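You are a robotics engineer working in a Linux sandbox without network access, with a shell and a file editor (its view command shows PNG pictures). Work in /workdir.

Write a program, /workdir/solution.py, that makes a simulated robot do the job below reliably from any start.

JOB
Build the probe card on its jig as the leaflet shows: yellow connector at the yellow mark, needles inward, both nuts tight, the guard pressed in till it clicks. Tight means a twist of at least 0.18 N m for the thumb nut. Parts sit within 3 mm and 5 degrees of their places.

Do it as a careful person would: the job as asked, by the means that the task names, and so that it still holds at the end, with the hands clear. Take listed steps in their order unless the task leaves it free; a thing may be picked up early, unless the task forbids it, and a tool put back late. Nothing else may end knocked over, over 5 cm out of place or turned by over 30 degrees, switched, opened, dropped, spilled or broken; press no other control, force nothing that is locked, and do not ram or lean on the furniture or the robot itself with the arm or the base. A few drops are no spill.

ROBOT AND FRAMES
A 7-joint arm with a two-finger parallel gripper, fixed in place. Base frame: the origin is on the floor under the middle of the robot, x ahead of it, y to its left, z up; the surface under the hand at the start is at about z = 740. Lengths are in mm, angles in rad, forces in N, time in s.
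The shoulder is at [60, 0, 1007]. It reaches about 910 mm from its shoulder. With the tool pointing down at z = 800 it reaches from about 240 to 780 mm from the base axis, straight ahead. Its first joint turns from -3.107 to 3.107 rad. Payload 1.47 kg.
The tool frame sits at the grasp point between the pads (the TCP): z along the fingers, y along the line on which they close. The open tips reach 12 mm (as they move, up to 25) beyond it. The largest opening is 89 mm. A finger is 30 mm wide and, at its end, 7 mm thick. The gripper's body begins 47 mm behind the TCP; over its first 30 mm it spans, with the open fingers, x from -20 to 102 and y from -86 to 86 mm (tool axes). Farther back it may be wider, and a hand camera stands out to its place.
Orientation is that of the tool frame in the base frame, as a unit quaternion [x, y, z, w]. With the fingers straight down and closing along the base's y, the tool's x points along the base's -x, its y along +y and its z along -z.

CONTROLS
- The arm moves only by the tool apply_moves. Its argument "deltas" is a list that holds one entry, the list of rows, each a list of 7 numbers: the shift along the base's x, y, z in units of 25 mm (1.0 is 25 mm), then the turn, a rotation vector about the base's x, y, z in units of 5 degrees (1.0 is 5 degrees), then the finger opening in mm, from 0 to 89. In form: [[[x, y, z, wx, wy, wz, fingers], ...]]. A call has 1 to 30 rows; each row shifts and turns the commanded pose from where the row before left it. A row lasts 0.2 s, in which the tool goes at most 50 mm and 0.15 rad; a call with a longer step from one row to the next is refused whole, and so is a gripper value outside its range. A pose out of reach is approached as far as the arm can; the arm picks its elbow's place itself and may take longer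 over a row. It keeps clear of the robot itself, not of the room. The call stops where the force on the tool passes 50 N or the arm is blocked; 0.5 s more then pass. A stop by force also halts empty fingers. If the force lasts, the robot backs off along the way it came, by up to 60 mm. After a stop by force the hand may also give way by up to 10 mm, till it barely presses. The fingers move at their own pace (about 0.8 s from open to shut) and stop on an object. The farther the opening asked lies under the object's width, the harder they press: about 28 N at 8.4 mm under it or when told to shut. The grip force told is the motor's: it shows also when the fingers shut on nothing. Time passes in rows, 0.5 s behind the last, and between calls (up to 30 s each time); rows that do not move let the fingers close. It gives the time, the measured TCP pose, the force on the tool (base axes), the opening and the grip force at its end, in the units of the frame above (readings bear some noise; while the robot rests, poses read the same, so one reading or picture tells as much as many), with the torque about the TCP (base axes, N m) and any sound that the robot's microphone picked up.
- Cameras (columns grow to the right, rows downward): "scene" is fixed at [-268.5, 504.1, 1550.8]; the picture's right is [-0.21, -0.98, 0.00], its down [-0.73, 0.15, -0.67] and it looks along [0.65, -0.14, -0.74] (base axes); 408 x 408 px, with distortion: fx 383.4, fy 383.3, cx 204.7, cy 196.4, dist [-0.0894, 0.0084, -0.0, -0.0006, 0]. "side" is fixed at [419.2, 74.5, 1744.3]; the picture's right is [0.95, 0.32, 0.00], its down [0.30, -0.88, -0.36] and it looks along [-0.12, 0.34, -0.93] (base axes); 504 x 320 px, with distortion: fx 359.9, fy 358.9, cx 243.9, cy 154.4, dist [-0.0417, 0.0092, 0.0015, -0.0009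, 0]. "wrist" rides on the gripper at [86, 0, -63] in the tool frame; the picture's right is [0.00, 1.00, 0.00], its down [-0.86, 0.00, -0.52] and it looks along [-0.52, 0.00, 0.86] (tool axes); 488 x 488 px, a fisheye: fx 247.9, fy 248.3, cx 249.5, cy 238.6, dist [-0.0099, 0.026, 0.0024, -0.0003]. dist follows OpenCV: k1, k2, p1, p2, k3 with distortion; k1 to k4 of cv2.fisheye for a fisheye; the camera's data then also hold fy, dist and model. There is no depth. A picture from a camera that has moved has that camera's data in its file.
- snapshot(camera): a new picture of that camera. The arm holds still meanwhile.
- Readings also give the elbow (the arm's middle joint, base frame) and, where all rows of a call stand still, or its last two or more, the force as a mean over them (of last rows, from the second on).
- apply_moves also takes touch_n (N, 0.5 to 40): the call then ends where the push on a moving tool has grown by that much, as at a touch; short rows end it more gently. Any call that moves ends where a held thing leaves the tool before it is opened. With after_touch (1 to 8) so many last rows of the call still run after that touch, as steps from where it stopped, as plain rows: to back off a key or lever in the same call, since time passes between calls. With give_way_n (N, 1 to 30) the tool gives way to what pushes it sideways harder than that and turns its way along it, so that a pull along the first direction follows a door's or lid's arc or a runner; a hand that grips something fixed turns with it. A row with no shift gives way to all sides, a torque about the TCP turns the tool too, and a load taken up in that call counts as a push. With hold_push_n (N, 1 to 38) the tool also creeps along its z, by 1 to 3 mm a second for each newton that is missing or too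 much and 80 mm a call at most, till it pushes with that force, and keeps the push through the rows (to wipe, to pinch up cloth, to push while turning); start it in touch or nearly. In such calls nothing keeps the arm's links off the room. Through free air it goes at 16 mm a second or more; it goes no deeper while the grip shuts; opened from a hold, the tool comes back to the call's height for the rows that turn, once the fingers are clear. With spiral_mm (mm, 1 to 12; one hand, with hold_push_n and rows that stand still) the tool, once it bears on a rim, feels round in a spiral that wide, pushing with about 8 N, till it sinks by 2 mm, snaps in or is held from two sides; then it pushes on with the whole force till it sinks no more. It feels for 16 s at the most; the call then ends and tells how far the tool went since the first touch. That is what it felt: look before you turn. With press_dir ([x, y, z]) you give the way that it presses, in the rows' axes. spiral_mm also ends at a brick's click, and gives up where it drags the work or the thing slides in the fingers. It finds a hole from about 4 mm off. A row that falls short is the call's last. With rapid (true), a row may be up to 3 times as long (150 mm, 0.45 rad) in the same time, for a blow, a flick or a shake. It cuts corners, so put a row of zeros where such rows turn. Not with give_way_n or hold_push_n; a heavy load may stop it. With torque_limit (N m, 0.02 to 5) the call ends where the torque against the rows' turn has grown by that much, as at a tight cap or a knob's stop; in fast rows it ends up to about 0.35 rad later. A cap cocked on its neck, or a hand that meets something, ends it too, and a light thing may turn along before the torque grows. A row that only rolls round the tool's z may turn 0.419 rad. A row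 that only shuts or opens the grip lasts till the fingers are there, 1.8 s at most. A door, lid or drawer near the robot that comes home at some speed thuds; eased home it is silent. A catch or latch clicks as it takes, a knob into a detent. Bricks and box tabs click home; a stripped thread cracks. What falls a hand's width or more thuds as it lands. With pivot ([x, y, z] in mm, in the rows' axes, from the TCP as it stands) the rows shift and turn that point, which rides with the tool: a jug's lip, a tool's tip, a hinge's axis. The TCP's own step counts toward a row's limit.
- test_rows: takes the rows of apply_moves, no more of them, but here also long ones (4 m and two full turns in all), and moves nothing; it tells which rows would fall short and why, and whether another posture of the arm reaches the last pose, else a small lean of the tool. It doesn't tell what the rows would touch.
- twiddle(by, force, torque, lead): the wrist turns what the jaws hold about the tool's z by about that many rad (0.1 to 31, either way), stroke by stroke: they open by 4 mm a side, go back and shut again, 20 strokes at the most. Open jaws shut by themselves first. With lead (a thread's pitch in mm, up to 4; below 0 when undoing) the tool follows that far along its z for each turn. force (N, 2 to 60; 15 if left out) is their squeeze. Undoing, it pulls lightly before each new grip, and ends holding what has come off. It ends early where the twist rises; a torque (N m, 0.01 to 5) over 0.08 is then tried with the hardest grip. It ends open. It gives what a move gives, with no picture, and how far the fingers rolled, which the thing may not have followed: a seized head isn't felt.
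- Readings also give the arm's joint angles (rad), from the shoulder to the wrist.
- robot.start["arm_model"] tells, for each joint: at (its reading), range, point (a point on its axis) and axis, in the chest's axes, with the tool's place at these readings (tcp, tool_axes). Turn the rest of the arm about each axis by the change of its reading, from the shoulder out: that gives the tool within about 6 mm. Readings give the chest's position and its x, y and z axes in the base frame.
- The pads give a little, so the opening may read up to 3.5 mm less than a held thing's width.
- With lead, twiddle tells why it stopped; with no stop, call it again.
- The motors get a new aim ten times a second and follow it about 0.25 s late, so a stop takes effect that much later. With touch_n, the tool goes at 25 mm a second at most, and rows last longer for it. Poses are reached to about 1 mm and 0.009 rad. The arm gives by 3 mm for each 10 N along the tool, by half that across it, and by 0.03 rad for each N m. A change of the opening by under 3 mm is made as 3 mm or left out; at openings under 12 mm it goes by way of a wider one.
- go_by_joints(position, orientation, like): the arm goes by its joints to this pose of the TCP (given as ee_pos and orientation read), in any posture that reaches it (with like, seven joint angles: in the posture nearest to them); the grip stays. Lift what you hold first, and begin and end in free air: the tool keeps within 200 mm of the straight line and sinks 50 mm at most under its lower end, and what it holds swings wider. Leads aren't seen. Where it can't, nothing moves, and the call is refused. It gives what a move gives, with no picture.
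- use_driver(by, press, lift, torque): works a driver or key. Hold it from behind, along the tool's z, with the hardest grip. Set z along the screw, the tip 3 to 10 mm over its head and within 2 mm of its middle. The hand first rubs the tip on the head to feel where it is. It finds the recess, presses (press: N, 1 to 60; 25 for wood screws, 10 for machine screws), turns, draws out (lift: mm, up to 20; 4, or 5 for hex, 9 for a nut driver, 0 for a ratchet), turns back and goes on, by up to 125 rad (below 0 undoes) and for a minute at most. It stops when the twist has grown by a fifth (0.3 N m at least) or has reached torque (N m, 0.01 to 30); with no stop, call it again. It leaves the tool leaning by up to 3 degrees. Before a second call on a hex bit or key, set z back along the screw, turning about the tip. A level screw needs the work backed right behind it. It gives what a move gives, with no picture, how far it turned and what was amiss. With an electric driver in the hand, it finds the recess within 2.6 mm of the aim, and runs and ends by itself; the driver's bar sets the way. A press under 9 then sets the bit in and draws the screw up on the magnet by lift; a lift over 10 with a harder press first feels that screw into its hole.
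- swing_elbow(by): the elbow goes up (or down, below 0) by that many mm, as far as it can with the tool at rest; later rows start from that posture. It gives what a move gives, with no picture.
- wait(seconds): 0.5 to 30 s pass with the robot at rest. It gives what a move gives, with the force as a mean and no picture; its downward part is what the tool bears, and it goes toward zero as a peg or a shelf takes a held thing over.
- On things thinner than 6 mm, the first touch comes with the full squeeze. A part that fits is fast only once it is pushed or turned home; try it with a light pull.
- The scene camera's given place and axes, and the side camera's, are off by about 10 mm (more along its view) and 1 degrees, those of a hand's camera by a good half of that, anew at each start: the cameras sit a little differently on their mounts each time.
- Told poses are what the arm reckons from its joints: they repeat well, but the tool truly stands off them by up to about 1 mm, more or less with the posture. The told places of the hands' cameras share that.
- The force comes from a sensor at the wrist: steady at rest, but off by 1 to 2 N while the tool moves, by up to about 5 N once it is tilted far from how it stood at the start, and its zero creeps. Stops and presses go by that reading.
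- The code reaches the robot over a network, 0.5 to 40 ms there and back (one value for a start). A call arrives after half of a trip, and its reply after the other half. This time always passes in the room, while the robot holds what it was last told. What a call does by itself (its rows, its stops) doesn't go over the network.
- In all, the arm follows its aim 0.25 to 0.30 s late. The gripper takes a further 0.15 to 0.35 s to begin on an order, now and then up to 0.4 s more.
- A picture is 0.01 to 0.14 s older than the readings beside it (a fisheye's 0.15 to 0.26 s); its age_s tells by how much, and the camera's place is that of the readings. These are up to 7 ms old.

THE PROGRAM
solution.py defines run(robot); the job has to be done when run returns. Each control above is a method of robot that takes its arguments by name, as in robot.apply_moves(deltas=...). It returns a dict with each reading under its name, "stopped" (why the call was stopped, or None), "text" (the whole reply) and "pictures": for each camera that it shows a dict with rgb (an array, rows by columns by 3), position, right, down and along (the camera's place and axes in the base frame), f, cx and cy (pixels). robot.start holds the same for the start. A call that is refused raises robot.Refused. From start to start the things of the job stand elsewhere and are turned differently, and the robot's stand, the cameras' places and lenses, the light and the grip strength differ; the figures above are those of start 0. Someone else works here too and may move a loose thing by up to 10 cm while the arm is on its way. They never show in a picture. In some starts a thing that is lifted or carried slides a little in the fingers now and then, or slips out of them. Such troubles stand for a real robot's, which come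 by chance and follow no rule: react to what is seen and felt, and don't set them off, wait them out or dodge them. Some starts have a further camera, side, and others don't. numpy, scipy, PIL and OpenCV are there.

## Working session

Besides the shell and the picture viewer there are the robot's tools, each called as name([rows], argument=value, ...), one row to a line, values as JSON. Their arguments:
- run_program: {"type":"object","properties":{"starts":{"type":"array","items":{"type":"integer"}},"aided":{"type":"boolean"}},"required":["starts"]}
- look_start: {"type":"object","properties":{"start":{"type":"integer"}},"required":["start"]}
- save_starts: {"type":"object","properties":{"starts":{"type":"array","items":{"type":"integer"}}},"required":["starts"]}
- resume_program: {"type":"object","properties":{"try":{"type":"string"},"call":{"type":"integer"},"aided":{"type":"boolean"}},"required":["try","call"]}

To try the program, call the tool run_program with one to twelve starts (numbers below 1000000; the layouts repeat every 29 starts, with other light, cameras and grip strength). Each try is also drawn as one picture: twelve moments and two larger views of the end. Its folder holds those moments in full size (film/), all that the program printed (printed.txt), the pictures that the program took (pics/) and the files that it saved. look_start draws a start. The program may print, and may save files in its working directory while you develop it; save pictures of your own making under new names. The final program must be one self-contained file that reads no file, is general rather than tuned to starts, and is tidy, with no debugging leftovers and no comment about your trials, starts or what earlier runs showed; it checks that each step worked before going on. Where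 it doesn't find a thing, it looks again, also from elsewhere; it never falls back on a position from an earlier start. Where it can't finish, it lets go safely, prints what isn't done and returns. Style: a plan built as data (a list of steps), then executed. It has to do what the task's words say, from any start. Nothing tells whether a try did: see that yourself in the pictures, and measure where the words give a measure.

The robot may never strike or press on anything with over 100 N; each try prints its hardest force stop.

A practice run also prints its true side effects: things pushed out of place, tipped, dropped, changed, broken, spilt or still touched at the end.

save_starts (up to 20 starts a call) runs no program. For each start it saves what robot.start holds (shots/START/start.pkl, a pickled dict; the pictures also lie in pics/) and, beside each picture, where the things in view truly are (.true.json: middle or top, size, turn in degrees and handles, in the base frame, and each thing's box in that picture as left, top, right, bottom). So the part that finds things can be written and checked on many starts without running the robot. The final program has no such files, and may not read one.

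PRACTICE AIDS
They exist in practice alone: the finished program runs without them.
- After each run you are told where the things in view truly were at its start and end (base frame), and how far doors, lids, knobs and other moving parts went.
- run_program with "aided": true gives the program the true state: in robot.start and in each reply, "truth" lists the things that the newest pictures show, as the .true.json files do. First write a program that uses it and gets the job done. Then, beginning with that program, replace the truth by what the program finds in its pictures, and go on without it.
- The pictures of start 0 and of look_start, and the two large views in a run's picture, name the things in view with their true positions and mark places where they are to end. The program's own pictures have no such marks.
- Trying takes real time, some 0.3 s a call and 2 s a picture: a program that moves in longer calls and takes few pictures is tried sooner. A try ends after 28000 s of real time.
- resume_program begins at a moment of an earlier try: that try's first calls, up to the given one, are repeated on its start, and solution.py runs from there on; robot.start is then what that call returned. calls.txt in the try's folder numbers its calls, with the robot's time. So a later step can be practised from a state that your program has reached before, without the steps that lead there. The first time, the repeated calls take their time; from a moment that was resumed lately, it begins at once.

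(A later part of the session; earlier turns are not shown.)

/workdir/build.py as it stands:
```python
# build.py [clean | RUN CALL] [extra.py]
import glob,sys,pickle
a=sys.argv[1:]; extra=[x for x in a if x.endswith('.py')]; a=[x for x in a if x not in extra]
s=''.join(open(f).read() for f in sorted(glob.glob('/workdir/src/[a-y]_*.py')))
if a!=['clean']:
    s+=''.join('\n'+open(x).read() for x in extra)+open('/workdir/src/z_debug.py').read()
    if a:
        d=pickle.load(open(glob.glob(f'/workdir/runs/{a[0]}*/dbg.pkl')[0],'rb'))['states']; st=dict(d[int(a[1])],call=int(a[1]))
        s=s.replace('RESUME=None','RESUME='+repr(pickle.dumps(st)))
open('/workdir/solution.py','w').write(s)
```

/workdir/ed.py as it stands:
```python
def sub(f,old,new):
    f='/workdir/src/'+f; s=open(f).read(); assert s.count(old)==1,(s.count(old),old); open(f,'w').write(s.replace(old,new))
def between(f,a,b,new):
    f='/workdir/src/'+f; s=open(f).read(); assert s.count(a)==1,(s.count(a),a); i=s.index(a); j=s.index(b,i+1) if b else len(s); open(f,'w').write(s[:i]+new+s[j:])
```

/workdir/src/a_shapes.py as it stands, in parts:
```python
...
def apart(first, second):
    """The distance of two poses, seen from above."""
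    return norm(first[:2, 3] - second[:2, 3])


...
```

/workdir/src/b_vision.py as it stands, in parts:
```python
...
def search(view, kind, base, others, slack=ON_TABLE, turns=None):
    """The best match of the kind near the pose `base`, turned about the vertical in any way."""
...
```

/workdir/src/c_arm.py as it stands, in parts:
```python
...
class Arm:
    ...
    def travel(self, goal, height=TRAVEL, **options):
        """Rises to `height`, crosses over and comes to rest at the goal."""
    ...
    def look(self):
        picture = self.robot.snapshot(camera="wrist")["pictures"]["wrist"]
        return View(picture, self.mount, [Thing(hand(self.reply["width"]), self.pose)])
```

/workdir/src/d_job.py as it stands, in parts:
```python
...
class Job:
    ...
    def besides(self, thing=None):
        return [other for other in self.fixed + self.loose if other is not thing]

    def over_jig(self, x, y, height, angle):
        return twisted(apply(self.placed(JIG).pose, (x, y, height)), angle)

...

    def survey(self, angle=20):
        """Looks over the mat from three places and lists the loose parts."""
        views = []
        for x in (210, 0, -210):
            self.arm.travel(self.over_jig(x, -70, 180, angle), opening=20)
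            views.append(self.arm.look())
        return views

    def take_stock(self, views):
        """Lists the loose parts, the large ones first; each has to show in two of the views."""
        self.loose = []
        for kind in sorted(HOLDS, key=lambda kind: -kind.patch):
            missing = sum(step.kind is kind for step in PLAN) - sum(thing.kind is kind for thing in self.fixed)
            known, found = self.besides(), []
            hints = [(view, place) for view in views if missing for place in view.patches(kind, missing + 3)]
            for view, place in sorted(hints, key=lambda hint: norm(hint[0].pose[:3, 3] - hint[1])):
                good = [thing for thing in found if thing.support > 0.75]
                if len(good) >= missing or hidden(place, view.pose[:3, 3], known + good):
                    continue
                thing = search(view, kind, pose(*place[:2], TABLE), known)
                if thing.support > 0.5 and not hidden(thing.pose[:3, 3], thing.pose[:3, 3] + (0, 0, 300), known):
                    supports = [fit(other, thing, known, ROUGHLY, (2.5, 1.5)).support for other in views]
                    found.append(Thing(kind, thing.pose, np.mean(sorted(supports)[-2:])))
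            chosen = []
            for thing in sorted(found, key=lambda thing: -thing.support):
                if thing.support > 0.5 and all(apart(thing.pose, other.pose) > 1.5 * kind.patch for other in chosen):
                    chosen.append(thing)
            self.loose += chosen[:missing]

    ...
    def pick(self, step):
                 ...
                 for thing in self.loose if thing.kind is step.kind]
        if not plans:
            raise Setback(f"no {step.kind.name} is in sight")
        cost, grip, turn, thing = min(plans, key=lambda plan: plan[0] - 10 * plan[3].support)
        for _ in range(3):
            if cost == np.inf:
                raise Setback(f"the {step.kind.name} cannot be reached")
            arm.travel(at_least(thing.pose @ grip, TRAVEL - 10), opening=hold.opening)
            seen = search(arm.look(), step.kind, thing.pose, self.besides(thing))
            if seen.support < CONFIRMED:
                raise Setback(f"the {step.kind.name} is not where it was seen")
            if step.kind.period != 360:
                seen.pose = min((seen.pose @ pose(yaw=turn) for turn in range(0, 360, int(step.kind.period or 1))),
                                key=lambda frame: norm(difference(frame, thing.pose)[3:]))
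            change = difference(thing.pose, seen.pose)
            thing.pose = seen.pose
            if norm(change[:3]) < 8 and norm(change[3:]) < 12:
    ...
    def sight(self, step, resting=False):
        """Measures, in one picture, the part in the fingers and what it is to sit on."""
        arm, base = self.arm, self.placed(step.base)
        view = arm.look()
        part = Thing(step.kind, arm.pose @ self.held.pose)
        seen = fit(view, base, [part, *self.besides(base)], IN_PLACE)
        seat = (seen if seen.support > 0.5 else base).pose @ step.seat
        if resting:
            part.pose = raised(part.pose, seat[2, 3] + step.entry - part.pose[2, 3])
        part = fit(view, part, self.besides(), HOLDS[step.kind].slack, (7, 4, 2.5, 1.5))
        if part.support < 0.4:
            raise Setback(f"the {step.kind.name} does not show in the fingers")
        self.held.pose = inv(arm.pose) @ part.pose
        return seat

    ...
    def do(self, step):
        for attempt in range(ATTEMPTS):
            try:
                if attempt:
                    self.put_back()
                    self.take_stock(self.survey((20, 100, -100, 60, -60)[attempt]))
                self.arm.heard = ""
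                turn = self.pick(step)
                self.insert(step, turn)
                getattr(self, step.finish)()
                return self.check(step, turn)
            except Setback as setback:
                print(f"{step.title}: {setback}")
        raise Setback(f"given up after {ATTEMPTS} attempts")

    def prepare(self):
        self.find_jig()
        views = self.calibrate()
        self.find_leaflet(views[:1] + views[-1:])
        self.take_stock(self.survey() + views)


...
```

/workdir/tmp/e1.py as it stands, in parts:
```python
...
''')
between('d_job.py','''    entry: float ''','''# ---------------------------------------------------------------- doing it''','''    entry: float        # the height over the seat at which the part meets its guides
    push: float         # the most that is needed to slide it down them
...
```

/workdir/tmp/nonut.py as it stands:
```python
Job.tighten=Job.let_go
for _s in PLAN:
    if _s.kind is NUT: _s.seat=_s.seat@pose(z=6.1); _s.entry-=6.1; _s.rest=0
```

View /workdir/tmp/b.png

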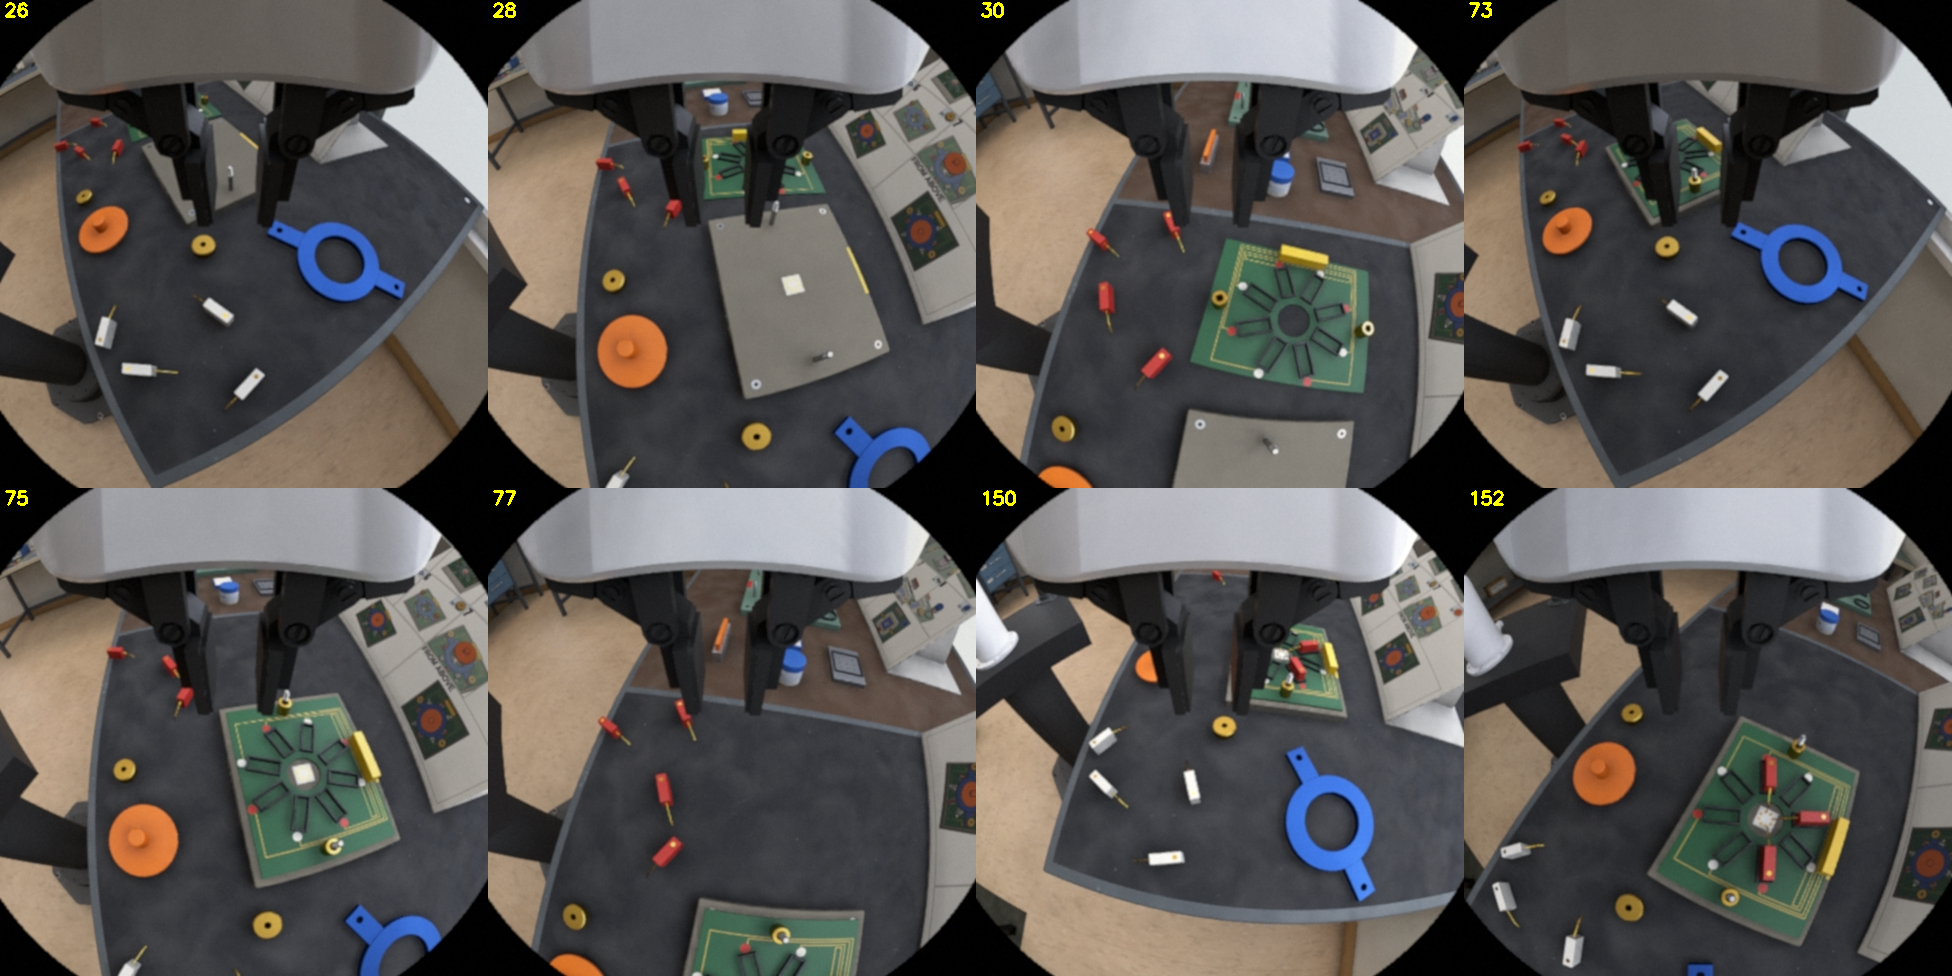

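View /workdir/tmp/c.png

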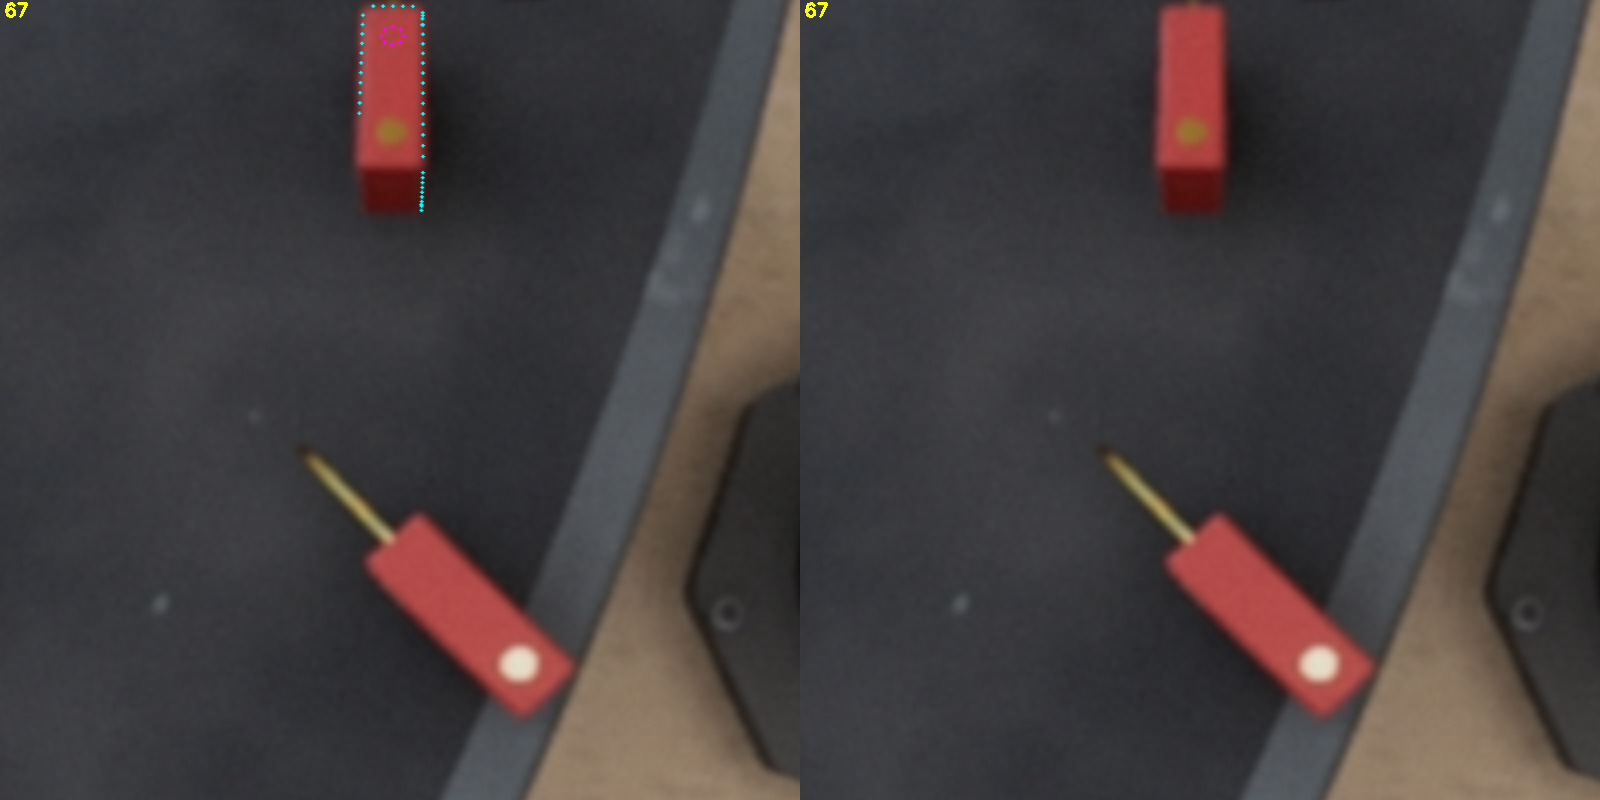

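View /workdir/tmp/a.png

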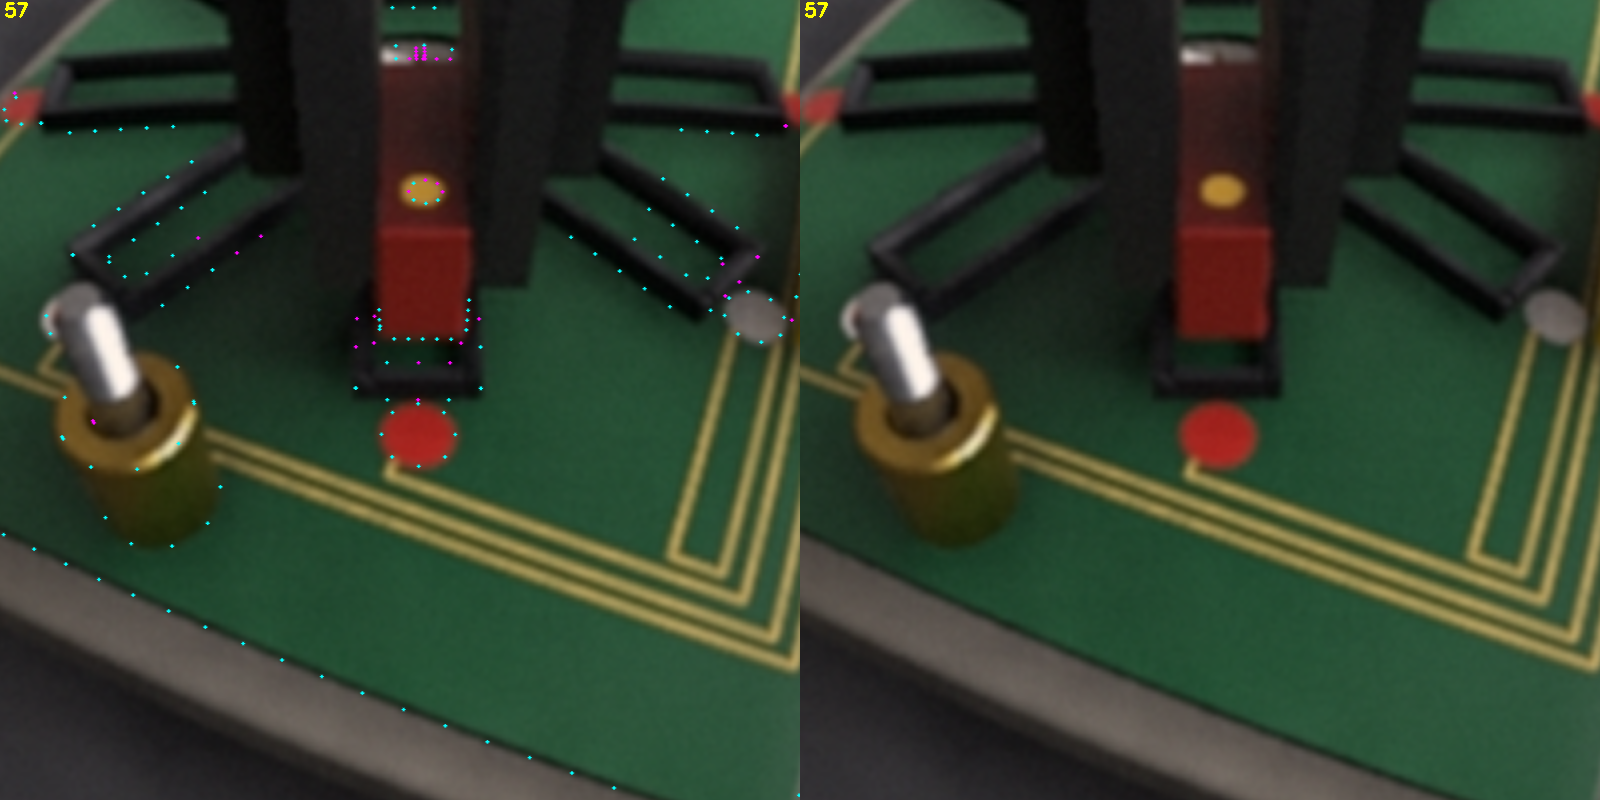

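```bash
cd /workdir && cat > tmp/e2.py <<'EOF'
from ed import *
between('d_job.py','''    def survey(self''','''    def take_stock''','''    def survey(self, angles):
        """Looks over the mat from three places, with the camera turned each of the given ways."""
        views = []
        for angle, way in zip(angles, (1, -1)):
            for x in (210, 0, -210):
                self.arm.travel(self.over_jig(way * x, -70, 180, angle), opening=20)
                views.append(self.arm.look())
        return views

''')
sub('d_job.py','''self.survey((20, 100, -100, 60, -60)[attempt])''','''self.survey(((60, -60), (100, -20), (20, -100))[attempt % 3])''')
sub('d_job.py','''self.take_stock(self.survey() + views)''','''self.take_stock(self.survey((-60, 60)) + views)''')
sub('d_job.py','''all(apart(thing.pose, other.pose) > 1.5 * kind.patch for other in chosen)''','''all(apart(thing.pose, other.pose) > 25 for other in chosen)''')
sub('d_job.py','''        if part.support < 0.4:''','''        if part.support < 0.2:''')
sub('d_job.py','''search(arm.look(), step.kind, thing.pose, self.besides(thing))''','''search(arm.look(), step.kind, thing.pose, self.fixed)''')
EOF
PYTHONPATH=. python3 tmp/e2.py; python3 build.py tmp/nonut.py
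cat > rep.py <<'EOF'
# rep.py RUN : setbacks and odd fits
import sys,glob,re,numpy as np
for f in sorted(glob.glob(f'/workdir/runs/{sys.argv[1]}*/printed.txt'),key=lambda f:(f.split('_')[0],int(re.search(r'start(\d+)',f)[1]))):
    print('#####',f.split('/')[-2]); last=''
    for l in open(f):
        l=l.rstrip()
        m=re.match(r'\s+(fit|search) pic(\d+) (.*) sup (\S+) at \[(.*?)\] d \[(.*?)\](?: TRUE \[(.*?)\](.*))?',l)
        c=re.match(r'\s+(#\d+)',l)
        if c: last=c[1]
        if m and m[3]!='jig':
            d=np.array(m[6].split(),float); t=np.array((m[7] or '0 0 0').split(),float); tilt=re.search(r"'tilt': (\d+)",m[8] or '')
            if (m[1]=='fit' and (abs(d[:3]).max()>2 or abs(d[3:]).max()>1.5)) or abs(t).max()>2.5 or float(m[4])<float(sys.argv[2] if len(sys.argv)>2 else .45) or (tilt and int(tilt[1])>1) or (m[1]=='search' and (abs(d[3])>20 or abs(d[:2]).max()>6)):
                print(f'   {m[1]} pic{m[2]} {m[3]} {m[4]} z{float(m[5].split()[2]):.0f} d{np.round(d,1).tolist()} T{np.round(t,1).tolist()} tilt {tilt and tilt[1]}')
        elif re.match(r'[a-zA-Z]',l): print(last,l[:130])
        elif re.search(r'heard|out of reach',l) and 'snap' not in l: print('  ',last,l[l.rfind('{'):][:110])
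EOF
python3 rep.py 016 | grep -v 'in sight'
```

```text
##### 016_start1
#22 board onto the studs: the fingers closed to 0 mm on the board
   fit pic38 board 0.93 z795 d[0.8, -2.1, -2.3, -0.2, 0.3, -4.0] T[0.8, 0.1, -0.4] tilt 4
   fit pic57 red probe 0.38 z767 d[-0.2, -0.1, -0.0, -0.0, 0.1, 0.0] T[1.8, 0.0, 0.3] tilt 0
#56 red probe 1: the red probe does not show in the fingers
#235 Stopped: given up after 5 attempts. Not done: white probe 4, clamp ring onto the studs, thumb nut 1, thumb nut 2, guard into the r
#237 END calls 237 pics 72 real 386s
##### 016_start2
   search pic76 red probe 0.92 z740 d[-1.5, -1.9, -0.0, 177.6, 0.0, -0.0] T[1.3, -0.1, 0.0] tilt 0
   search pic167 clamp ring 0.83 z740 d[2.2, 0.5, -0.0, 179.8, -0.0, 0.0] T[-0.0, -1.1, -0.3] tilt 0
#220 END calls 221 pics 54 real 329s
##### 016_start3
#23 board onto the studs: the arm was stopped on its way (stopped in row 7: the held thing left the tool; the commanded pose is now th
   fit pic47 board 0.91 z776 d[0.2, -0.1, 4.3, 0.0, -2.9, -0.1] T[1.0, 0.6, -0.4] tilt 4
   fit pic49 board 0.91 z790 d[-0.4, 0.6, -3.8, 0.3, 2.6, -0.2] T[0.8, 0.4, 0.1] tilt 4
   search pic63 red probe 0.81 z740 d[-0.5, 0.5, 0.0, 179.3, 0.0, 0.0] T[23.5, 0.9, 0.0] tilt 0
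   search pic65 red probe 0.97 z740 d[-0.5, 0.6, -0.0, 180.0, 0.0, -0.0] T[-1.0, -0.3, 0.0] tilt 0
   search pic67 red probe 0.80 z740 d[-0.8, 0.5, 0.0, 179.7, -0.0, -0.0] T[23.2, 0.8, 0.0] tilt 0
#70 red probe 1: the fingers closed to 0 mm on the red probe
#160 Stopped: given up after 5 attempts. Not done: red probe 4, white probe 1, white probe 2, white probe 3, white probe 4, clamp ring 
#162 END calls 162 pics 54 real 288s
```

run_program(starts=[4,5,6,7,8,9,10,11,12,13,14,15], aided=true)

```text
start 4: the program ran to its end; ended at 537 s after 340 calls; force stops 0; side effects: none; picture: runs/017_start4/film.png
truly, at the start (base frame, mm): probe board middle [386.0, 579.0, 751.0], turned -58.0 degrees; red probe middle [290.0, 362.0, 749.0], turned -131.0 degrees; white probe middle [420.0, 151.0, 749.0], turned -21.0 degrees; red probe middle [336.0, 441.0, 749.0], turned -62.0 degrees; white probe middle [554.0, 154.0, 749.0], turned 33.0 degrees; red probe middle [258.0, 436.0, 749.0], turned 73.0 degrees; white probe middle [561.0, 67.0, 749.0], turned 100.0 degrees; red probe middle [188.0, 464.0, 749.0], turned -126.0 degrees; white probe middle [686.0, 121.0, 749.0], turned -169.0 degrees; clamp ring middle [668.0, 260.0, 744.0], turned 42.0 degrees; thumb nut middle [348.0, 230.0, 747.0], turned -96.0 degrees; thumb nut middle [472.0, 190.0, 747.0], turned -158.0 degrees; needle guard middle [353.0, 331.0, 753.0], turned 133.0 degrees
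truly, at the end (base frame, mm): probe board middle [514.0, 359.0, 765.0], turned -45.0 degrees; red probe middle [479.0, 366.0, 766.0], turned 157.0 degrees; white probe middle [480.0, 342.0, 766.0], turned -158.0 degrees; red probe middle [521.0, 383.0, 766.0], turned 68.0 degrees; white probe middle [539.0, 366.0, 766.0], turned 23.0 degrees; red probe middle [539.0, 342.0, 766.0], turned -23.0 degrees; white probe middle [534.0, 270.0, 762.0], turned 114.0 degrees; red probe middle [497.0, 325.0, 766.0], turned -112.0 degrees; white probe middle [496.0, 384.0, 766.0], turned 112.0 degrees; clamp ring middle [668.0, 260.0, 744.0], turned 42.0 degrees; thumb nut middle [348.0, 230.0, 747.0], turned -96.0 degrees; thumb nut middle [472.0, 190.0, 747.0], turned -158.0 degrees; needle guard middle [353.0, 331.0, 753.0], turned 133.0 degrees
 454.2, 919.8] w18.9 F[0.1, 0.1, 0.3] q3,7 0.358,0.417  
  #308 apply19  p[311.7, 453.4, 920.7] w18.9 F[-0.1, 0.0, 0.4] q3,7 0.518,-1.646  
  #310 apply10  p[459.4, 305.0, 920.6] w18.9 F[-0.2, 0.1, 0.4] q3,7 0.333,-1.707  
  #312 apply10  p[606.8, 155.6, 919.7] w18.9 F[0.2, -0.1, 0.5] q3,7 0.157,-1.703  
  take_stock 2.4s 
      clamp ring 0.85 [667.59 260.37 739.76  41.4 ]
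      guard 0.97 [353.69 332.49 740.     2.24]
      thumb nut 0.90 [347.55 230.85 740.     1.19]
      thumb nut 0.87 [471.97 192.11 740.    -0.86]
white probe 4: no white probe is in sight
  #314 apply4  p[606.7, 155.7, 919.7] w18.9 F[0.1, -0.1, 0.4] q3,7 0.157,-1.703  
  #315 apply23  p[606.7, 155.8, 920.1] w18.9 F[0.3, 0.1, 0.5] q3,7 -0.201,0.988  
  #317 apply10  p[459.0, 304.4, 920.3] w18.9 F[-0.1, -0.2, 0.6] q3,7 -0.023,1.044  
  #319 apply11  p[311.5, 454.9, 919.9] w18.9 F[0.0, 0.2, 0.4] q3,7 0.19,1.082  
  #321 apply19  p[310.8, 454.4, 920.4] w18.9 F[0.1, 0.2, 0.5] q3,7 0.333,-0.984  
  #323 apply11  p[459.8, 305.6, 920.0] w18.9 F[-0.1, 0.1, 0.5] q3,7 0.148,-1.023  
  #325 apply10  p[607.0, 156.8, 919.8] w18.9 F[-0.2, -0.2, 0.4] q3,7 -0.016,-1.058  
  take_stock 2.3s 
      clamp ring 0.85 [667.9  260.33 739.85  41.39]
      guard 0.96 [353.64 333.06 740.     2.55]
      thumb nut 0.91 [347.19 231.27 740.    -2.8 ]
      thumb nut 0.84 [471.64 191.48 740.     0.91]
white probe 4: no white probe is in sight
  #327 apply4  p[607.0, 156.8, 919.7] w18.9 F[-0.2, -0.1, 0.6] q3,7 -0.016,-1.058  
  #328 apply24  p[607.1, 156.7, 920.5] w18.9 F[0.0, 0.1, 0.3] q3,7 -0.431,1.625  
  #330 apply10  p[459.3, 305.9, 920.5] w18.9 F[0.0, 0.1, 0.7] q3,7 -0.264,1.719  
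  #332 apply10  p[311.7, 455.0, 920.2] w18.9 F[-0.2, 0.0, 0.3] q3,7 -0.042,1.74  
  #334 apply19  p[312.1, 454.7, 920.4] w18.9 F[-0.3, 0.1, 0.4] q3,7 0.106,-0.326  
  #336 apply10  p[459.2, 305.6, 920.4] w18.9 F[-0.1, 0.3, 0.5] q3,7 -0.073,-0.358  
  #338 apply11  p[607.2, 156.2, 920.3] w18.9 F[0.1, 0.0, 0.3] q3,7 -0.276,-0.428  
  take_stock 2.7s 
      clamp ring 0.84 [667.5  260.29 739.77  41.38]
      guard 0.96 [352.91 332.45 740.     2.39]
      thumb nut 0.92 [347.26 230.78 740.     3.15]
      thumb nut 0.88 [471.47 191.39 740.     1.32]
white probe 4: no white probe is in sight
Stopped: given up after 5 attempts. Not done: white probe 4, clamp ring onto the studs, thumb nut 1, thumb nut 2, guard into the ring.
  #340 apply4  p[607.2, 156.2, 920.3] w18.9 F[0.0, 0.0, 0.3] q3,7 -0.276,-0.428  
END calls 340 pics 103 real 619s

start 5: the program ran to its end; ended at 482 s after 305 calls; force stops 0; side effects: none; picture: runs/017_start5/film.png
truly, at the start (base frame, mm): probe board middle [312.0, 623.0, 751.0], turned -49.0 degrees; red probe middle [224.0, 399.0, 749.0], turned 28.0 degrees; white probe middle [390.0, 217.0, 749.0], turned 90.0 degrees; red probe middle [165.0, 528.0, 749.0], turned 31.0 degrees; white probe middle [538.0, 240.0, 749.0], turned -55.0 degrees; red probe middle [192.0, 497.0, 749.0], turned 23.0 degrees; white probe middle [441.0, 148.0, 749.0], turned 46.0 degrees; red probe middle [118.0, 472.0, 749.0], turned -175.0 degrees; white probe middle [516.0, 123.0, 749.0], turned 128.0 degrees; clamp ring middle [655.0, 329.0, 744.0], turned -46.0 degrees; thumb nut middle [253.0, 478.0, 747.0], turned -121.0 degrees; thumb nut middle [391.0, 311.0, 747.0], turned -19.0 degrees; needle guard middle [268.0,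 333.0, 753.0], turned -54.0 degrees
truly, at the end (base frame, mm): probe board middle [444.0, 429.0, 765.0], turned -45.0 degrees; red probe middle [469.0, 412.0, 766.0], turned -23.0 degrees; white probe middle [451.0, 394.0, 766.0], turned -68.0 degrees; red probe middle [427.0, 395.0, 766.0], turned -112.0 degrees; white probe middle [468.0, 437.0, 766.0], turned 22.0 degrees; red probe middle [410.0, 436.0, 766.0], turned 157.0 degrees; white probe middle [427.0, 454.0, 766.0], turned 113.0 degrees; red probe middle [451.0, 453.0, 766.0], turned 67.0 degrees; white probe middle [410.0, 412.0, 766.0], turned -157.0 degrees; clamp ring middle [439.0, 424.0, 780.0], turned -45.0 degrees; thumb nut middle [382.0, 481.0, 797.0], turned -137.0 degrees; thumb nut middle [495.0, 368.0, 797.0], turned -35.0 degrees; needle guard middle [439.0, 424.0, 790.0], turned -72.0 degrees; probe card leaflet middle [646.0, 639.0, 873.0], turned -52.0 degrees; paste pot middle [155.0, 693.0, 758.0], turned -45.0 degrees
481.2, 818.9] w25.2 F[0.2, 0.0, 0.7] q3,7 0.904,0.363  
  #288 apply2  p[382.8, 481.1, 819.2] w37.6 F[0.2, -0.1, 0.5] q3,7 0.904,0.361  
  #289 apply5  p[382.4, 480.4, 835.2] w37.6 F[0.2, 0.1, 0.1] q3,7 0.922,0.347  
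    fit pic290 thumb nut sup 0.82 at [383.07 481.17 789.55 -15.2    0.12  -0.08] d [-0.24  0.03  0.04  0.    0.01 -0.01] TRUE [-1.   -0.46 -0.06] {'yaw': -137.0, 'tilt': 0, 'foot_top_z': [789.0, 804.0]}
== guard into the ring after call 290 t=460.6
  choose_grip 0.7s (np.float64(0.0), array([  0.,   0.,  39.,  60.,   0., 180.]), 210)
  #291 apply11  p[269.2, 333.5, 825.5] w29.5 F[0.2, -0.1, 0.6] q3,7 1.571,0.201  
    search pic292 guard sup 0.96 at [269.35 333.77 739.99   4.79   0.     0.01] d [ 0.62 -0.42 -0.    2.26  0.    0.01] TRUE [-1.41 -0.65  0.01] {'yaw': -54.0, 'tilt': 0, 'foot_top_z': [740.0, 766.0]}
  #293 apply1  p[268.8, 334.1, 808.9] w29.5 F[0.1, 0.1, 0.6] q3,7 1.381,0.218  
  #294 apply6 {'touch_n': 5} p[269.7, 334.1, 779.3] w29.5 F[0.1, 0.2, 0.6] q3,7 1.134,0.325  
  #295 apply2  p[269.7, 333.9, 779.3] w17.6 F[0.0, 0.0, 0.4] q3,7 1.14,0.321  
  #296 apply20  p[440.0, 424.2, 827.8] w17.6 F[0.3, -0.1, -0.1] q3,7 0.826,0.428  
    fit pic297 clamp ring sup 0.89 at [440.01 423.82 775.11 134.67  -0.11   0.2 ] d [ 0.01  0.23  0.06 -0.09 -0.04  0.02] TRUE [0.85 0.61 0.49] {'yaw': -45.0, 'tilt': 0, 'foot_top_z': [775.0, 784.0]}
    fit pic297 guard sup 0.95 at [440.42 423.64 788.41 -15.06   0.17   0.17] d [ 0.98 -0.48 -0.09 -0.    0.06 -0.07] TRUE [-1.25 -0.94  0.59] {'yaw': -72.0, 'tilt': 0, 'foot_top_z': [789.0, 815.0]}
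  #298 apply1  p[438.8, 423.9, 825.5] w17.6 F[0.2, 0.1, -0.1] q3,7 0.824,0.431  
  #299 apply6 {'touch_n': 5} p[439.5, 424.9, 817.5] w17.6 F[-0.3, -0.5, 4.3] q3,7 0.81,0.438  
  #300 apply2  p[439.5, 424.8, 817.5] w17.6 F[0.1, 0.4, 3.6] q3,7 0.81,0.438  
  #301 apply8 {'touch_n': 15} p[439.7, 425.2, 816.3] w17.6 F[-0.1, -0.4, 0.5] q3,7 0.805,0.436 stopped in row 5: the force on the tool changed by as much as was asked; the commanded pos {'heard': 'snap'}
  #302 apply2  p[439.9, 424.4, 816.1] w17.6 F[0.1, 0.9, 0.2] q3,7 0.806,0.436  
  #303 apply2  p[439.9, 424.5, 816.2] w30.4 F[0.4, 0.0, 0.5] q3,7 0.803,0.438  
  #304 apply5  p[440.0, 424.4, 835.1] w30.4 F[0.1, -0.2, 0.2] q3,7 0.822,0.421  
    fit pic305 guard sup 0.96 at [440.36 424.05 777.09 -15.25   0.14  -0.1 ] d [ 0.16  0.11 -0.26 -0.   -0.01  0.03] TRUE [-1.33 -0.42 -0.1 ] {'yaw': -72.0, 'tilt': 0, 'foot_top_z': [777.0, 803.0]}
END calls 305 pics 83 real 544s

start 6: the program ran to its end; ended at 400 s after 261 calls; force stops 0; side effects: none; picture: runs/017_start6/film.png
truly, at the start (base frame, mm): probe board middle [348.0, 667.0, 751.0], turned 59.0 degrees; red probe middle [242.0, 400.0, 749.0], turned 102.0 degrees; white probe middle [401.0, 220.0, 749.0], turned 57.0 degrees; red probe middle [272.0, 458.0, 749.0], turned 61.0 degrees; white probe middle [525.0, 244.0, 749.0], turned 144.0 degrees; red probe middle [169.0, 458.0, 749.0], turned -32.0 degrees; white probe middle [497.0, 99.0, 749.0], turned 92.0 degrees; red probe middle [147.0, 567.0, 749.0], turned 79.0 degrees; white probe middle [527.0, 171.0, 749.0], turned 91.0 degrees; clamp ring middle [627.0, 311.0, 744.0], turned 149.0 degrees; thumb nut middle [239.0, 516.0, 747.0], turned -49.0 degrees; thumb nut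 middle [248.0, 293.0, 747.0], turned -54.0 degrees; needle guard middle [371.0, 321.0, 753.0], turned -175.0 degrees
truly, at the end (base frame, mm): probe board middle [443.0, 429.0, 765.0], turned -45.0 degrees; red probe middle [451.0, 453.0, 766.0], turned 67.0 degrees; white probe middle [426.0, 453.0, 766.0], turned 112.0 degrees; red probe middle [468.0, 412.0, 766.0], turned -22.0 degrees; white probe middle [410.0, 412.0, 766.0], turned -158.0 degrees; red probe middle [409.0, 436.0, 766.0], turned 158.0 degrees; white probe middle [451.0, 394.0, 766.0], turned -68.0 degrees; red probe middle [427.0, 395.0, 766.0], turned -112.0 degrees; white probe middle [468.0, 436.0, 766.0], turned 23.0 degrees; clamp ring middle [438.0, 423.0, 780.0], turned 135.0 degrees; thumb nut middle [382.0, 481.0, 797.0], turned -64.0 degrees; thumb nut middle [495.0, 368.0, 797.0], turned -74.0 degrees; needle guard middle [438.0, 423.0, 790.0], turned -161.0 degrees; probe card leaflet middle [705.0, 563.0, 873.0], turned -44.0 degrees; paste pot middle [155.0, 693.0, 758.0], turned -45.0 degrees
] w38.2 F[0.8, 0.5, 0.0] q3,7 0.4,0.108  
  #245 apply5  p[381.5, 479.4, 834.5] w38.2 F[0.4, 0.5, 0.0] q3,7 0.408,0.099  
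    fit pic246 thumb nut sup 0.76 at [382.06 480.92 789.33 -15.07   0.08  -0.04] d [ 0.56  0.43 -0.02  0.    0.02 -0.02] TRUE [-0.09  0.06  0.17] {'yaw': -64.0, 'tilt': 0, 'foot_top_z': [789.0, 804.0]}
== guard into the ring after call 246 t=379.8
  choose_grip 1.0s (np.float64(0.0), array([  0.,   0.,  39.,  45.,   0., 180.]), 240)
  #247 apply10  p[370.3, 320.0, 825.1] w29.9 F[0.9, 0.2, 0.4] q3,7 0.386,0.052  
    search pic248 guard sup 0.96 at [371.01 320.81 740.     4.02  -0.01   0.  ] d [ 0.25  0.83 -0.    2.04 -0.    0.01] TRUE [0.01 0.2  0.  ] {'yaw': -175.0, 'tilt': 0, 'foot_top_z': [740.0, 766.0]}
  #249 apply1  p[370.5, 320.8, 808.5] w29.9 F[0.5, 0.4, 0.2] q3,7 0.377,0.075  
  #250 apply6 {'touch_n': 5} p[370.4, 321.0, 778.3] w29.9 F[0.9, 0.4, 0.6] q3,7 0.351,0.117  
  #251 apply2  p[370.5, 320.9, 778.7] w17.6 F[0.8, 0.2, 0.5] q3,7 0.353,0.115  
  #252 apply16  p[438.3, 423.4, 827.6] w17.6 F[0.8, 0.6, 0.1] q3,7 0.379,-0.04  
    fit pic253 clamp ring sup 0.86 at [438.42 422.84 774.67 135.36  -0.08   0.16] d [-0.17 -0.04 -0.09  0.14 -0.03  0.04] TRUE [ 0.41 -1.22  0.93] {'yaw': 135.0, 'tilt': 0, 'foot_top_z': [775.0, 784.0]}
    fit pic253 guard sup 0.95 at [438.71 423.45 788.75  14.84   0.19  -0.1 ] d [-0.01  0.08 -0.15 -0.    0.08 -0.06] TRUE [-0.85 -0.27  0.25] {'yaw': -162.0, 'tilt': 0, 'foot_top_z': [789.0, 815.0]}
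  #254 apply1  p[438.1, 422.3, 825.1] w17.6 F[0.5, 0.6, -0.1] q3,7 0.379,-0.049  
  #255 apply6 {'touch_n': 5} p[438.7, 423.4, 817.3] w17.6 F[0.4, 0.4, 1.6] q3,7 0.374,-0.044 stopped in row 6: the force on the tool changed by as much as was asked; the commanded pos 
  #256 apply2  p[438.1, 423.1, 817.1] w17.6 F[2.0, 2.4, 0.1] q3,7 0.375,-0.044  
  #257 apply8 {'touch_n': 15} p[438.2, 423.4, 815.8] w17.6 F[0.3, -0.1, 0.6] q3,7 0.374,-0.04 stopped in row 6: the force on the tool changed by as much as was asked; the commanded pos {'heard': 'snap'}
  #258 apply2  p[438.4, 423.4, 815.9] w17.6 F[0.9, 2.7, -0.2] q3,7 0.375,-0.045  
  #259 apply2  p[438.4, 422.5, 815.9] w29.5 F[0.8, 0.4, 0.4] q3,7 0.375,-0.047  
  #260 apply5  p[437.8, 422.9, 835.6] w29.5 F[0.4, 0.2, 0.3] q3,7 0.386,-0.056  
    fit pic261 guard sup 0.96 at [438.56 422.98 776.82  15.22   0.1    0.01] d [ 0.28 -0.03 -0.24 -0.   -0.03  0.02] TRUE [-0.56  0.17  0.18] {'yaw': -161.0, 'tilt': 0, 'foot_top_z': [777.0, 803.0]}
END calls 261 pics 66 real 455s

start 7: the program ran to its end; ended at 493 s after 311 calls; force stops 0; side effects: none; picture: runs/017_start7/film.png
truly, at the start (base frame, mm): probe board middle [378.0, 545.0, 751.0], turned -161.0 degrees; red probe middle [300.0, 413.0, 749.0], turned 147.0 degrees; white probe middle [592.0, 256.0, 749.0], turned -126.0 degrees; red probe middle [245.0, 322.0, 749.0], turned 140.0 degrees; white probe middle [493.0, 144.0, 749.0], turned 146.0 degrees; red probe middle [228.0, 391.0, 749.0], turned 50.0 degrees; white probe middle [533.0, 79.0, 749.0], turned 45.0 degrees; red probe middle [186.0, 468.0, 749.0], turned -131.0 degrees; white probe middle [589.0, 61.0, 749.0], turned 74.0 degrees; clamp ring middle [700.0, 212.0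, 744.0], turned 26.0 degrees; thumb nut middle [337.0, 331.0, 747.0], turned 136.0 degrees; thumb nut middle [560.0, 150.0, 747.0], turned -118.0 degrees; needle guard middle [417.0, 197.0, 753.0], turned -57.0 degrees
truly, at the end (base frame, mm): probe board middle [514.0, 359.0, 765.0], turned -45.0 degrees; red probe middle [538.0, 343.0, 766.0], turned -23.0 degrees; white probe middle [497.0, 384.0, 766.0], turned 112.0 degrees; red probe middle [521.0, 384.0, 766.0], turned 68.0 degrees; white probe middle [538.0, 366.0, 766.0], turned 23.0 degrees; red probe middle [497.0, 326.0, 766.0], turned -112.0 degrees; white probe middle [480.0, 342.0, 766.0], turned -158.0 degrees; red probe middle [480.0, 367.0, 766.0], turned 157.0 degrees; white probe middle [522.0, 325.0, 766.0], turned -67.0 degrees; clamp ring middle [509.0, 354.0, 780.0], turned 135.0 degrees; thumb nut middle [566.0, 297.0, 797.0], turned 120.0 degrees; thumb nut middle [452.0, 410.0, 797.0], turned -75.0 degrees; needle guard middle [509.0, 354.0, 790.0], turned -43.0 degrees; probe card leaflet middle [705.0, 585.0, 873.0], turned -46.0 degrees; paste pot middle [226.0, 622.0, 758.0], turned -45.0 degrees
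.0] q3,7 0.136,-0.182  
  #295 apply5  p[452.3, 410.5, 834.8] w38.4 F[-0.4, 0.1, -0.3] q3,7 0.14,-0.185  
    fit pic296 thumb nut sup 0.83 at [452.22 411.75 789.19  45.1   -0.02  -0.11] d [ 0.15  0.95  0.02  0.    0.01 -0.01] TRUE [-1.4  -1.09  0.31] {'yaw': -75.0, 'tilt': 0, 'foot_top_z': [789.0, 804.0]}
== guard into the ring after call 296 t=471.2
  choose_grip 0.7s (np.float64(0.0), array([  0.,   0.,  39.,  30.,   0., 180.]), 240)
  #297 apply12  p[416.6, 197.5, 825.4] w30.4 F[-0.6, 0.2, 0.2] q3,7 0.009,-0.031  
    search pic298 guard sup 0.96 at [417.26 198.41 739.99   2.8   -0.01   0.  ] d [ 0.06  0.71 -0.    2.05 -0.    0.  ] TRUE [-0.33 -1.4   0.01] {'yaw': -57.0, 'tilt': 0, 'foot_top_z': [740.0, 766.0]}
  #299 apply1  p[417.8, 198.3, 809.0] w30.4 F[0.1, 0.3, 0.0] q3,7 0.01,-0.03  
  #300 apply7 {'touch_n': 5} p[417.4, 198.8, 778.9] w30.4 F[-0.5, 0.3, 0.1] q3,7 0.012,-0.028  
  #301 apply2  p[417.4, 198.8, 778.9] w17.6 F[-0.6, 0.3, 0.0] q3,7 0.012,-0.03  
  #302 apply20  p[508.6, 355.5, 827.6] w17.6 F[-0.8, 0.4, -0.4] q3,7 0.103,-0.073  
    fit pic303 clamp ring sup 0.81 at [508.75 355.42 774.59 135.07   0.06   0.  ] d [ 0.14 -0.16 -0.26 -0.09 -0.02  0.  ] TRUE [-0.48  0.12  1.01] {'yaw': 135.0, 'tilt': 0, 'foot_top_z': [775.0, 784.0]}
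    fit pic303 guard sup 0.95 at [508.09 356.19 788.53  14.72   0.11   0.04] d [-0.1   1.13 -0.16 -0.    0.   -0.04] TRUE [-0.67 -2.09 -0.53] {'yaw': -43.0, 'tilt': 0, 'foot_top_z': [788.0, 815.0]}
  #304 apply1  p[509.6, 355.2, 825.2] w17.6 F[-0.4, 0.3, -0.6] q3,7 0.103,-0.075  
  #305 apply6 {'touch_n': 5} p[509.7, 355.5, 817.5] w17.6 F[-0.6, 0.2, 0.8] q3,7 0.101,-0.073 stopped in row 6: the force on the tool changed by as much as was asked; the commanded pos 
  #306 apply2  p[509.7, 355.5, 817.5] w17.6 F[-0.6, 0.1, 0.8] q3,7 0.101,-0.073  
  #307 apply8 {'touch_n': 15} p[510.0, 355.6, 816.2] w17.6 F[-1.2, -0.4, 0.6] q3,7 0.101,-0.072 stopped in row 7: the force on the tool changed by as much as was asked; the commanded pos {'heard': 'snap'}
  #308 apply2  p[509.6, 355.1, 816.2] w17.6 F[-0.9, -0.1, 0.2] q3,7 0.101,-0.072  
  #309 apply2  p[509.6, 355.1, 816.2] w30.4 F[-0.7, 0.2, 0.2] q3,7 0.101,-0.072  
  #310 apply5  p[509.4, 355.1, 835.3] w30.4 F[-0.3, 0.5, -0.2] q3,7 0.105,-0.075  
    fit pic311 guard sup 0.96 at [508.69 355.05 776.97  15.16  -0.07  -0.04] d [-0.08 -0.15 -0.18 -0.   -0.03  0.03] TRUE [ 0.04 -1.1   0.03] {'yaw': -43.0, 'tilt': 0, 'foot_top_z': [777.0, 803.0]}
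END calls 311 pics 78 real 559s

start 8: the program ran to its end; ended at 23 s after 12 calls; force stops 0; side effects: none; picture: runs/017_start8/film.png
truly, at the start (base frame, mm): probe board middle [372.0, 639.0, 751.0], turned 39.0 degrees; red probe middle [314.0, 482.0, 749.0], turned -114.0 degrees; white probe middle [448.0, 262.0, 749.0], turned -126.0 degrees; red probe middle [285.0, 519.0, 749.0], turned 49.0 degrees; white probe middle [597.0, 293.0, 749.0], turned 129.0 degrees; red probe middle [209.0, 512.0, 749.0], turned 52.0 degrees; white probe middle [546.0, 252.0, 749.0], turned 16.0 degrees; red probe middle [147.0, 578.0, 749.0], turned -78.0 degrees; white probe middle [611.0, 165.0, 749.0], turned -103.0 degrees; clamp ring middle [685.0, 399.0, 744.0], turned -133.0 degrees; thumb nut middle [444.0, 427.0, 747.0], turned 26.0 degrees; thumb nut middle [503.0, 321.0, 747.0], turned -148.0 degrees; needle guard middle [364.0, 365.0, 753.0], turned -72.0 degrees
truly, at the end (base frame, mm): probe board middle [372.0, 639.0, 751.0], turned 39.0 degrees; red probe middle [314.0, 482.0, 749.0], turned -114.0 degrees; white probe middle [448.0, 262.0, 749.0], turned -126.0 degrees; red probe middle [285.0, 519.0, 749.0], turned 49.0 degrees; white probe middle [597.0, 293.0, 749.0], turned 129.0 degrees; red probe middle [209.0, 512.0, 749.0], turned 52.0 degrees; white probe middle [546.0, 252.0, 749.0], turned 16.0 degrees; red probe middle [147.0, 578.0, 749.0], turned -78.0 degrees; white probe middle [611.0, 165.0, 749.0], turned -103.0 degrees; clamp ring middle [685.0, 399.0, 744.0], turned -133.0 degrees; thumb nut middle [444.0, 427.0, 747.0], turned 26.0 degrees; thumb nut middle [503.0, 321.0, 747.0], turned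 -148.0 degrees; needle guard middle [364.0, 365.0, 753.0], turned -72.0 degrees; probe card leaflet middle [687.0, 738.0, 873.0], turned -38.0 degrees; paste pot middle [226.0, 764.0, 758.0], turned -45.0 degrees; squeegee middle [117.0, 725.0, 756.0], turned -45.0 degrees
  find_jig 1.1s [496.12 492.15 740.   -44.81   0.     0.  ]
  #1 go_by  p[453.9, 449.4, 959.9] w88.7 F[0.2, -0.2, 0.1] q3,7 -0.068,2.335  
  #2 apply4  p[453.5, 449.6, 959.8] w20.1 F[-0.1, -0.1, -0.2] q3,7 -0.07,2.339  
    search pic3 jig sup 0.58 at [508.6  494.63 737.7  -44.92  -0.45   5.82] d [ 7.11 10.55 -2.3  -0.12 -0.45  5.82] no truth
  #4 apply8  p[510.5, 464.5, 850.3] w20.1 F[-0.4, -0.2, -0.1] q3,7 -0.082,2.33  
    search pic5 jig sup 0.58 at [505.97 488.08 740.58 -44.94   2.36   0.26] d [ 9.86  4.06  0.58 -0.14  2.36  0.26] no truth
  #6 apply15  p[506.6, 468.1, 889.9] w20.1 F[0.4, -0.2, 0.0] q3,7 0.243,0.878  
    search pic7 jig sup 0.25 at [506.45 484.37 750.34 -44.88  -0.51   0.1 ] d [12.81  1.76 10.34 -0.08 -0.51  0.1 ] no truth
  #8 apply15  p[461.1, 491.7, 849.9] w20.1 F[0.2, -0.2, -0.1] q3,7 0.529,-0.565  
    search pic9 jig sup 0.43 at [501.08 501.99 739.99 -44.88   0.12  -0.33] d [-3.41 10.48 -0.01 -0.07  0.12 -0.33] no truth
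  #10 apply15  p[467.8, 506.3, 889.8] w20.1 F[0.0, -0.3, -0.1] q3,7 0.785,-2.063  
    search pic11 jig sup 0.96 at [497.46 491.16 750.66 -44.84   0.21  -0.25] d [ 1.65  0.24 10.66 -0.04  0.21 -0.25] no truth
Stopped: the hand camera could not be calibrated on the jig. Not done: board onto the studs, red probe 1, red probe 2, red probe 3, red probe 4, white probe 1, white probe 2, white probe 3, white probe 4, clamp ring onto the studs, thumb nut 1, thumb nut 2, guard into the ring.
  #12 apply4  p[467.8, 506.3, 889.9] w20.1 F[0.1, -0.3, -0.2] q3,7 0.785,-2.063  
END calls 12 pics 5 real 25s

start 9: the program ran to its end; ended at 502 s after 314 calls; force stops 0; side effects: none; picture: runs/017_start9/film.png
truly, at the start (base frame, mm): probe board middle [342.0, 692.0, 751.0], turned -58.0 degrees; red probe middle [226.0, 485.0, 749.0], turned -165.0 degrees; white probe middle [385.0, 333.0, 749.0], turned 21.0 degrees; red probe middle [304.0, 520.0, 749.0], turned -140.0 degrees; white probe middle [446.0, 305.0, 749.0], turned -99.0 degrees; red probe middle [173.0, 571.0, 749.0], turned 48.0 degrees; white probe middle [417.0, 240.0, 749.0], turned -23.0 degrees; red probe middle [202.0, 556.0, 749.0], turned -143.0 degrees; white probe middle [510.0, 206.0, 749.0], turned 141.0 degrees; clamp ring middle [605.0, 350.0, 744.0], turned 168.0 degrees; thumb nut middle [284.0, 564.0, 747.0], turned 73.0 degrees; thumb nut middle [447.0, 391.0, 747.0], turned 173.0 degrees; needle guard middle [341.0, 437.0, 753.0], turned -14.0 degrees
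truly, at the end (base frame, mm): probe board middle [478.0, 536.0, 765.0], turned -45.0 degrees; red probe middle [485.0, 560.0, 766.0], turned 67.0 degrees; white probe middle [485.0, 502.0, 766.0], turned -68.0 degrees; red probe middle [502.0, 519.0, 766.0], turned -23.0 degrees; white probe middle [461.0, 560.0, 766.0], turned 112.0 degrees; red probe middle [461.0, 502.0, 766.0], turned -113.0 degrees; white probe middle [444.0, 519.0, 766.0], turned -158.0 degrees; red probe middle [444.0, 543.0, 766.0], turned 158.0 degrees; white probe middle [503.0, 543.0, 766.0], turned 23.0 degrees; clamp ring middle [473.0, 530.0, 780.0], turned -45.0 degrees; thumb nut middle [417.0, 587.0, 797.0], turned 58.0 degrees; thumb nut middle [530.0, 474.0, 797.0], turned -177.0 degrees; needle guard middle [300.0, 487.0, 755.0], turned -91.0 degrees; probe card leaflet middle [633.0, 764.0, 873.0], turned -61.0 degrees
6.8] w17.0 F[3.4, 3.5, 0.8] q3,7 0.204,0.208  
guard into the ring: the guard does not go into its place
  #274 apply17  p[362.4, 452.0, 847.1] w0.0 F[0.0, 0.1, 0.2] q3,7 0.3,0.068 stopped in row 10: the held thing left the tool; the commanded pose is now the measured on 
guard into the ring: the arm was stopped on its way (stopped in row 10: the held thing left the tool; the commanded pose is now the measured one)
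  #275 apply4  p[362.4, 452.0, 847.0] w0.0 F[0.1, 0.2, 0.1] q3,7 0.3,0.068  
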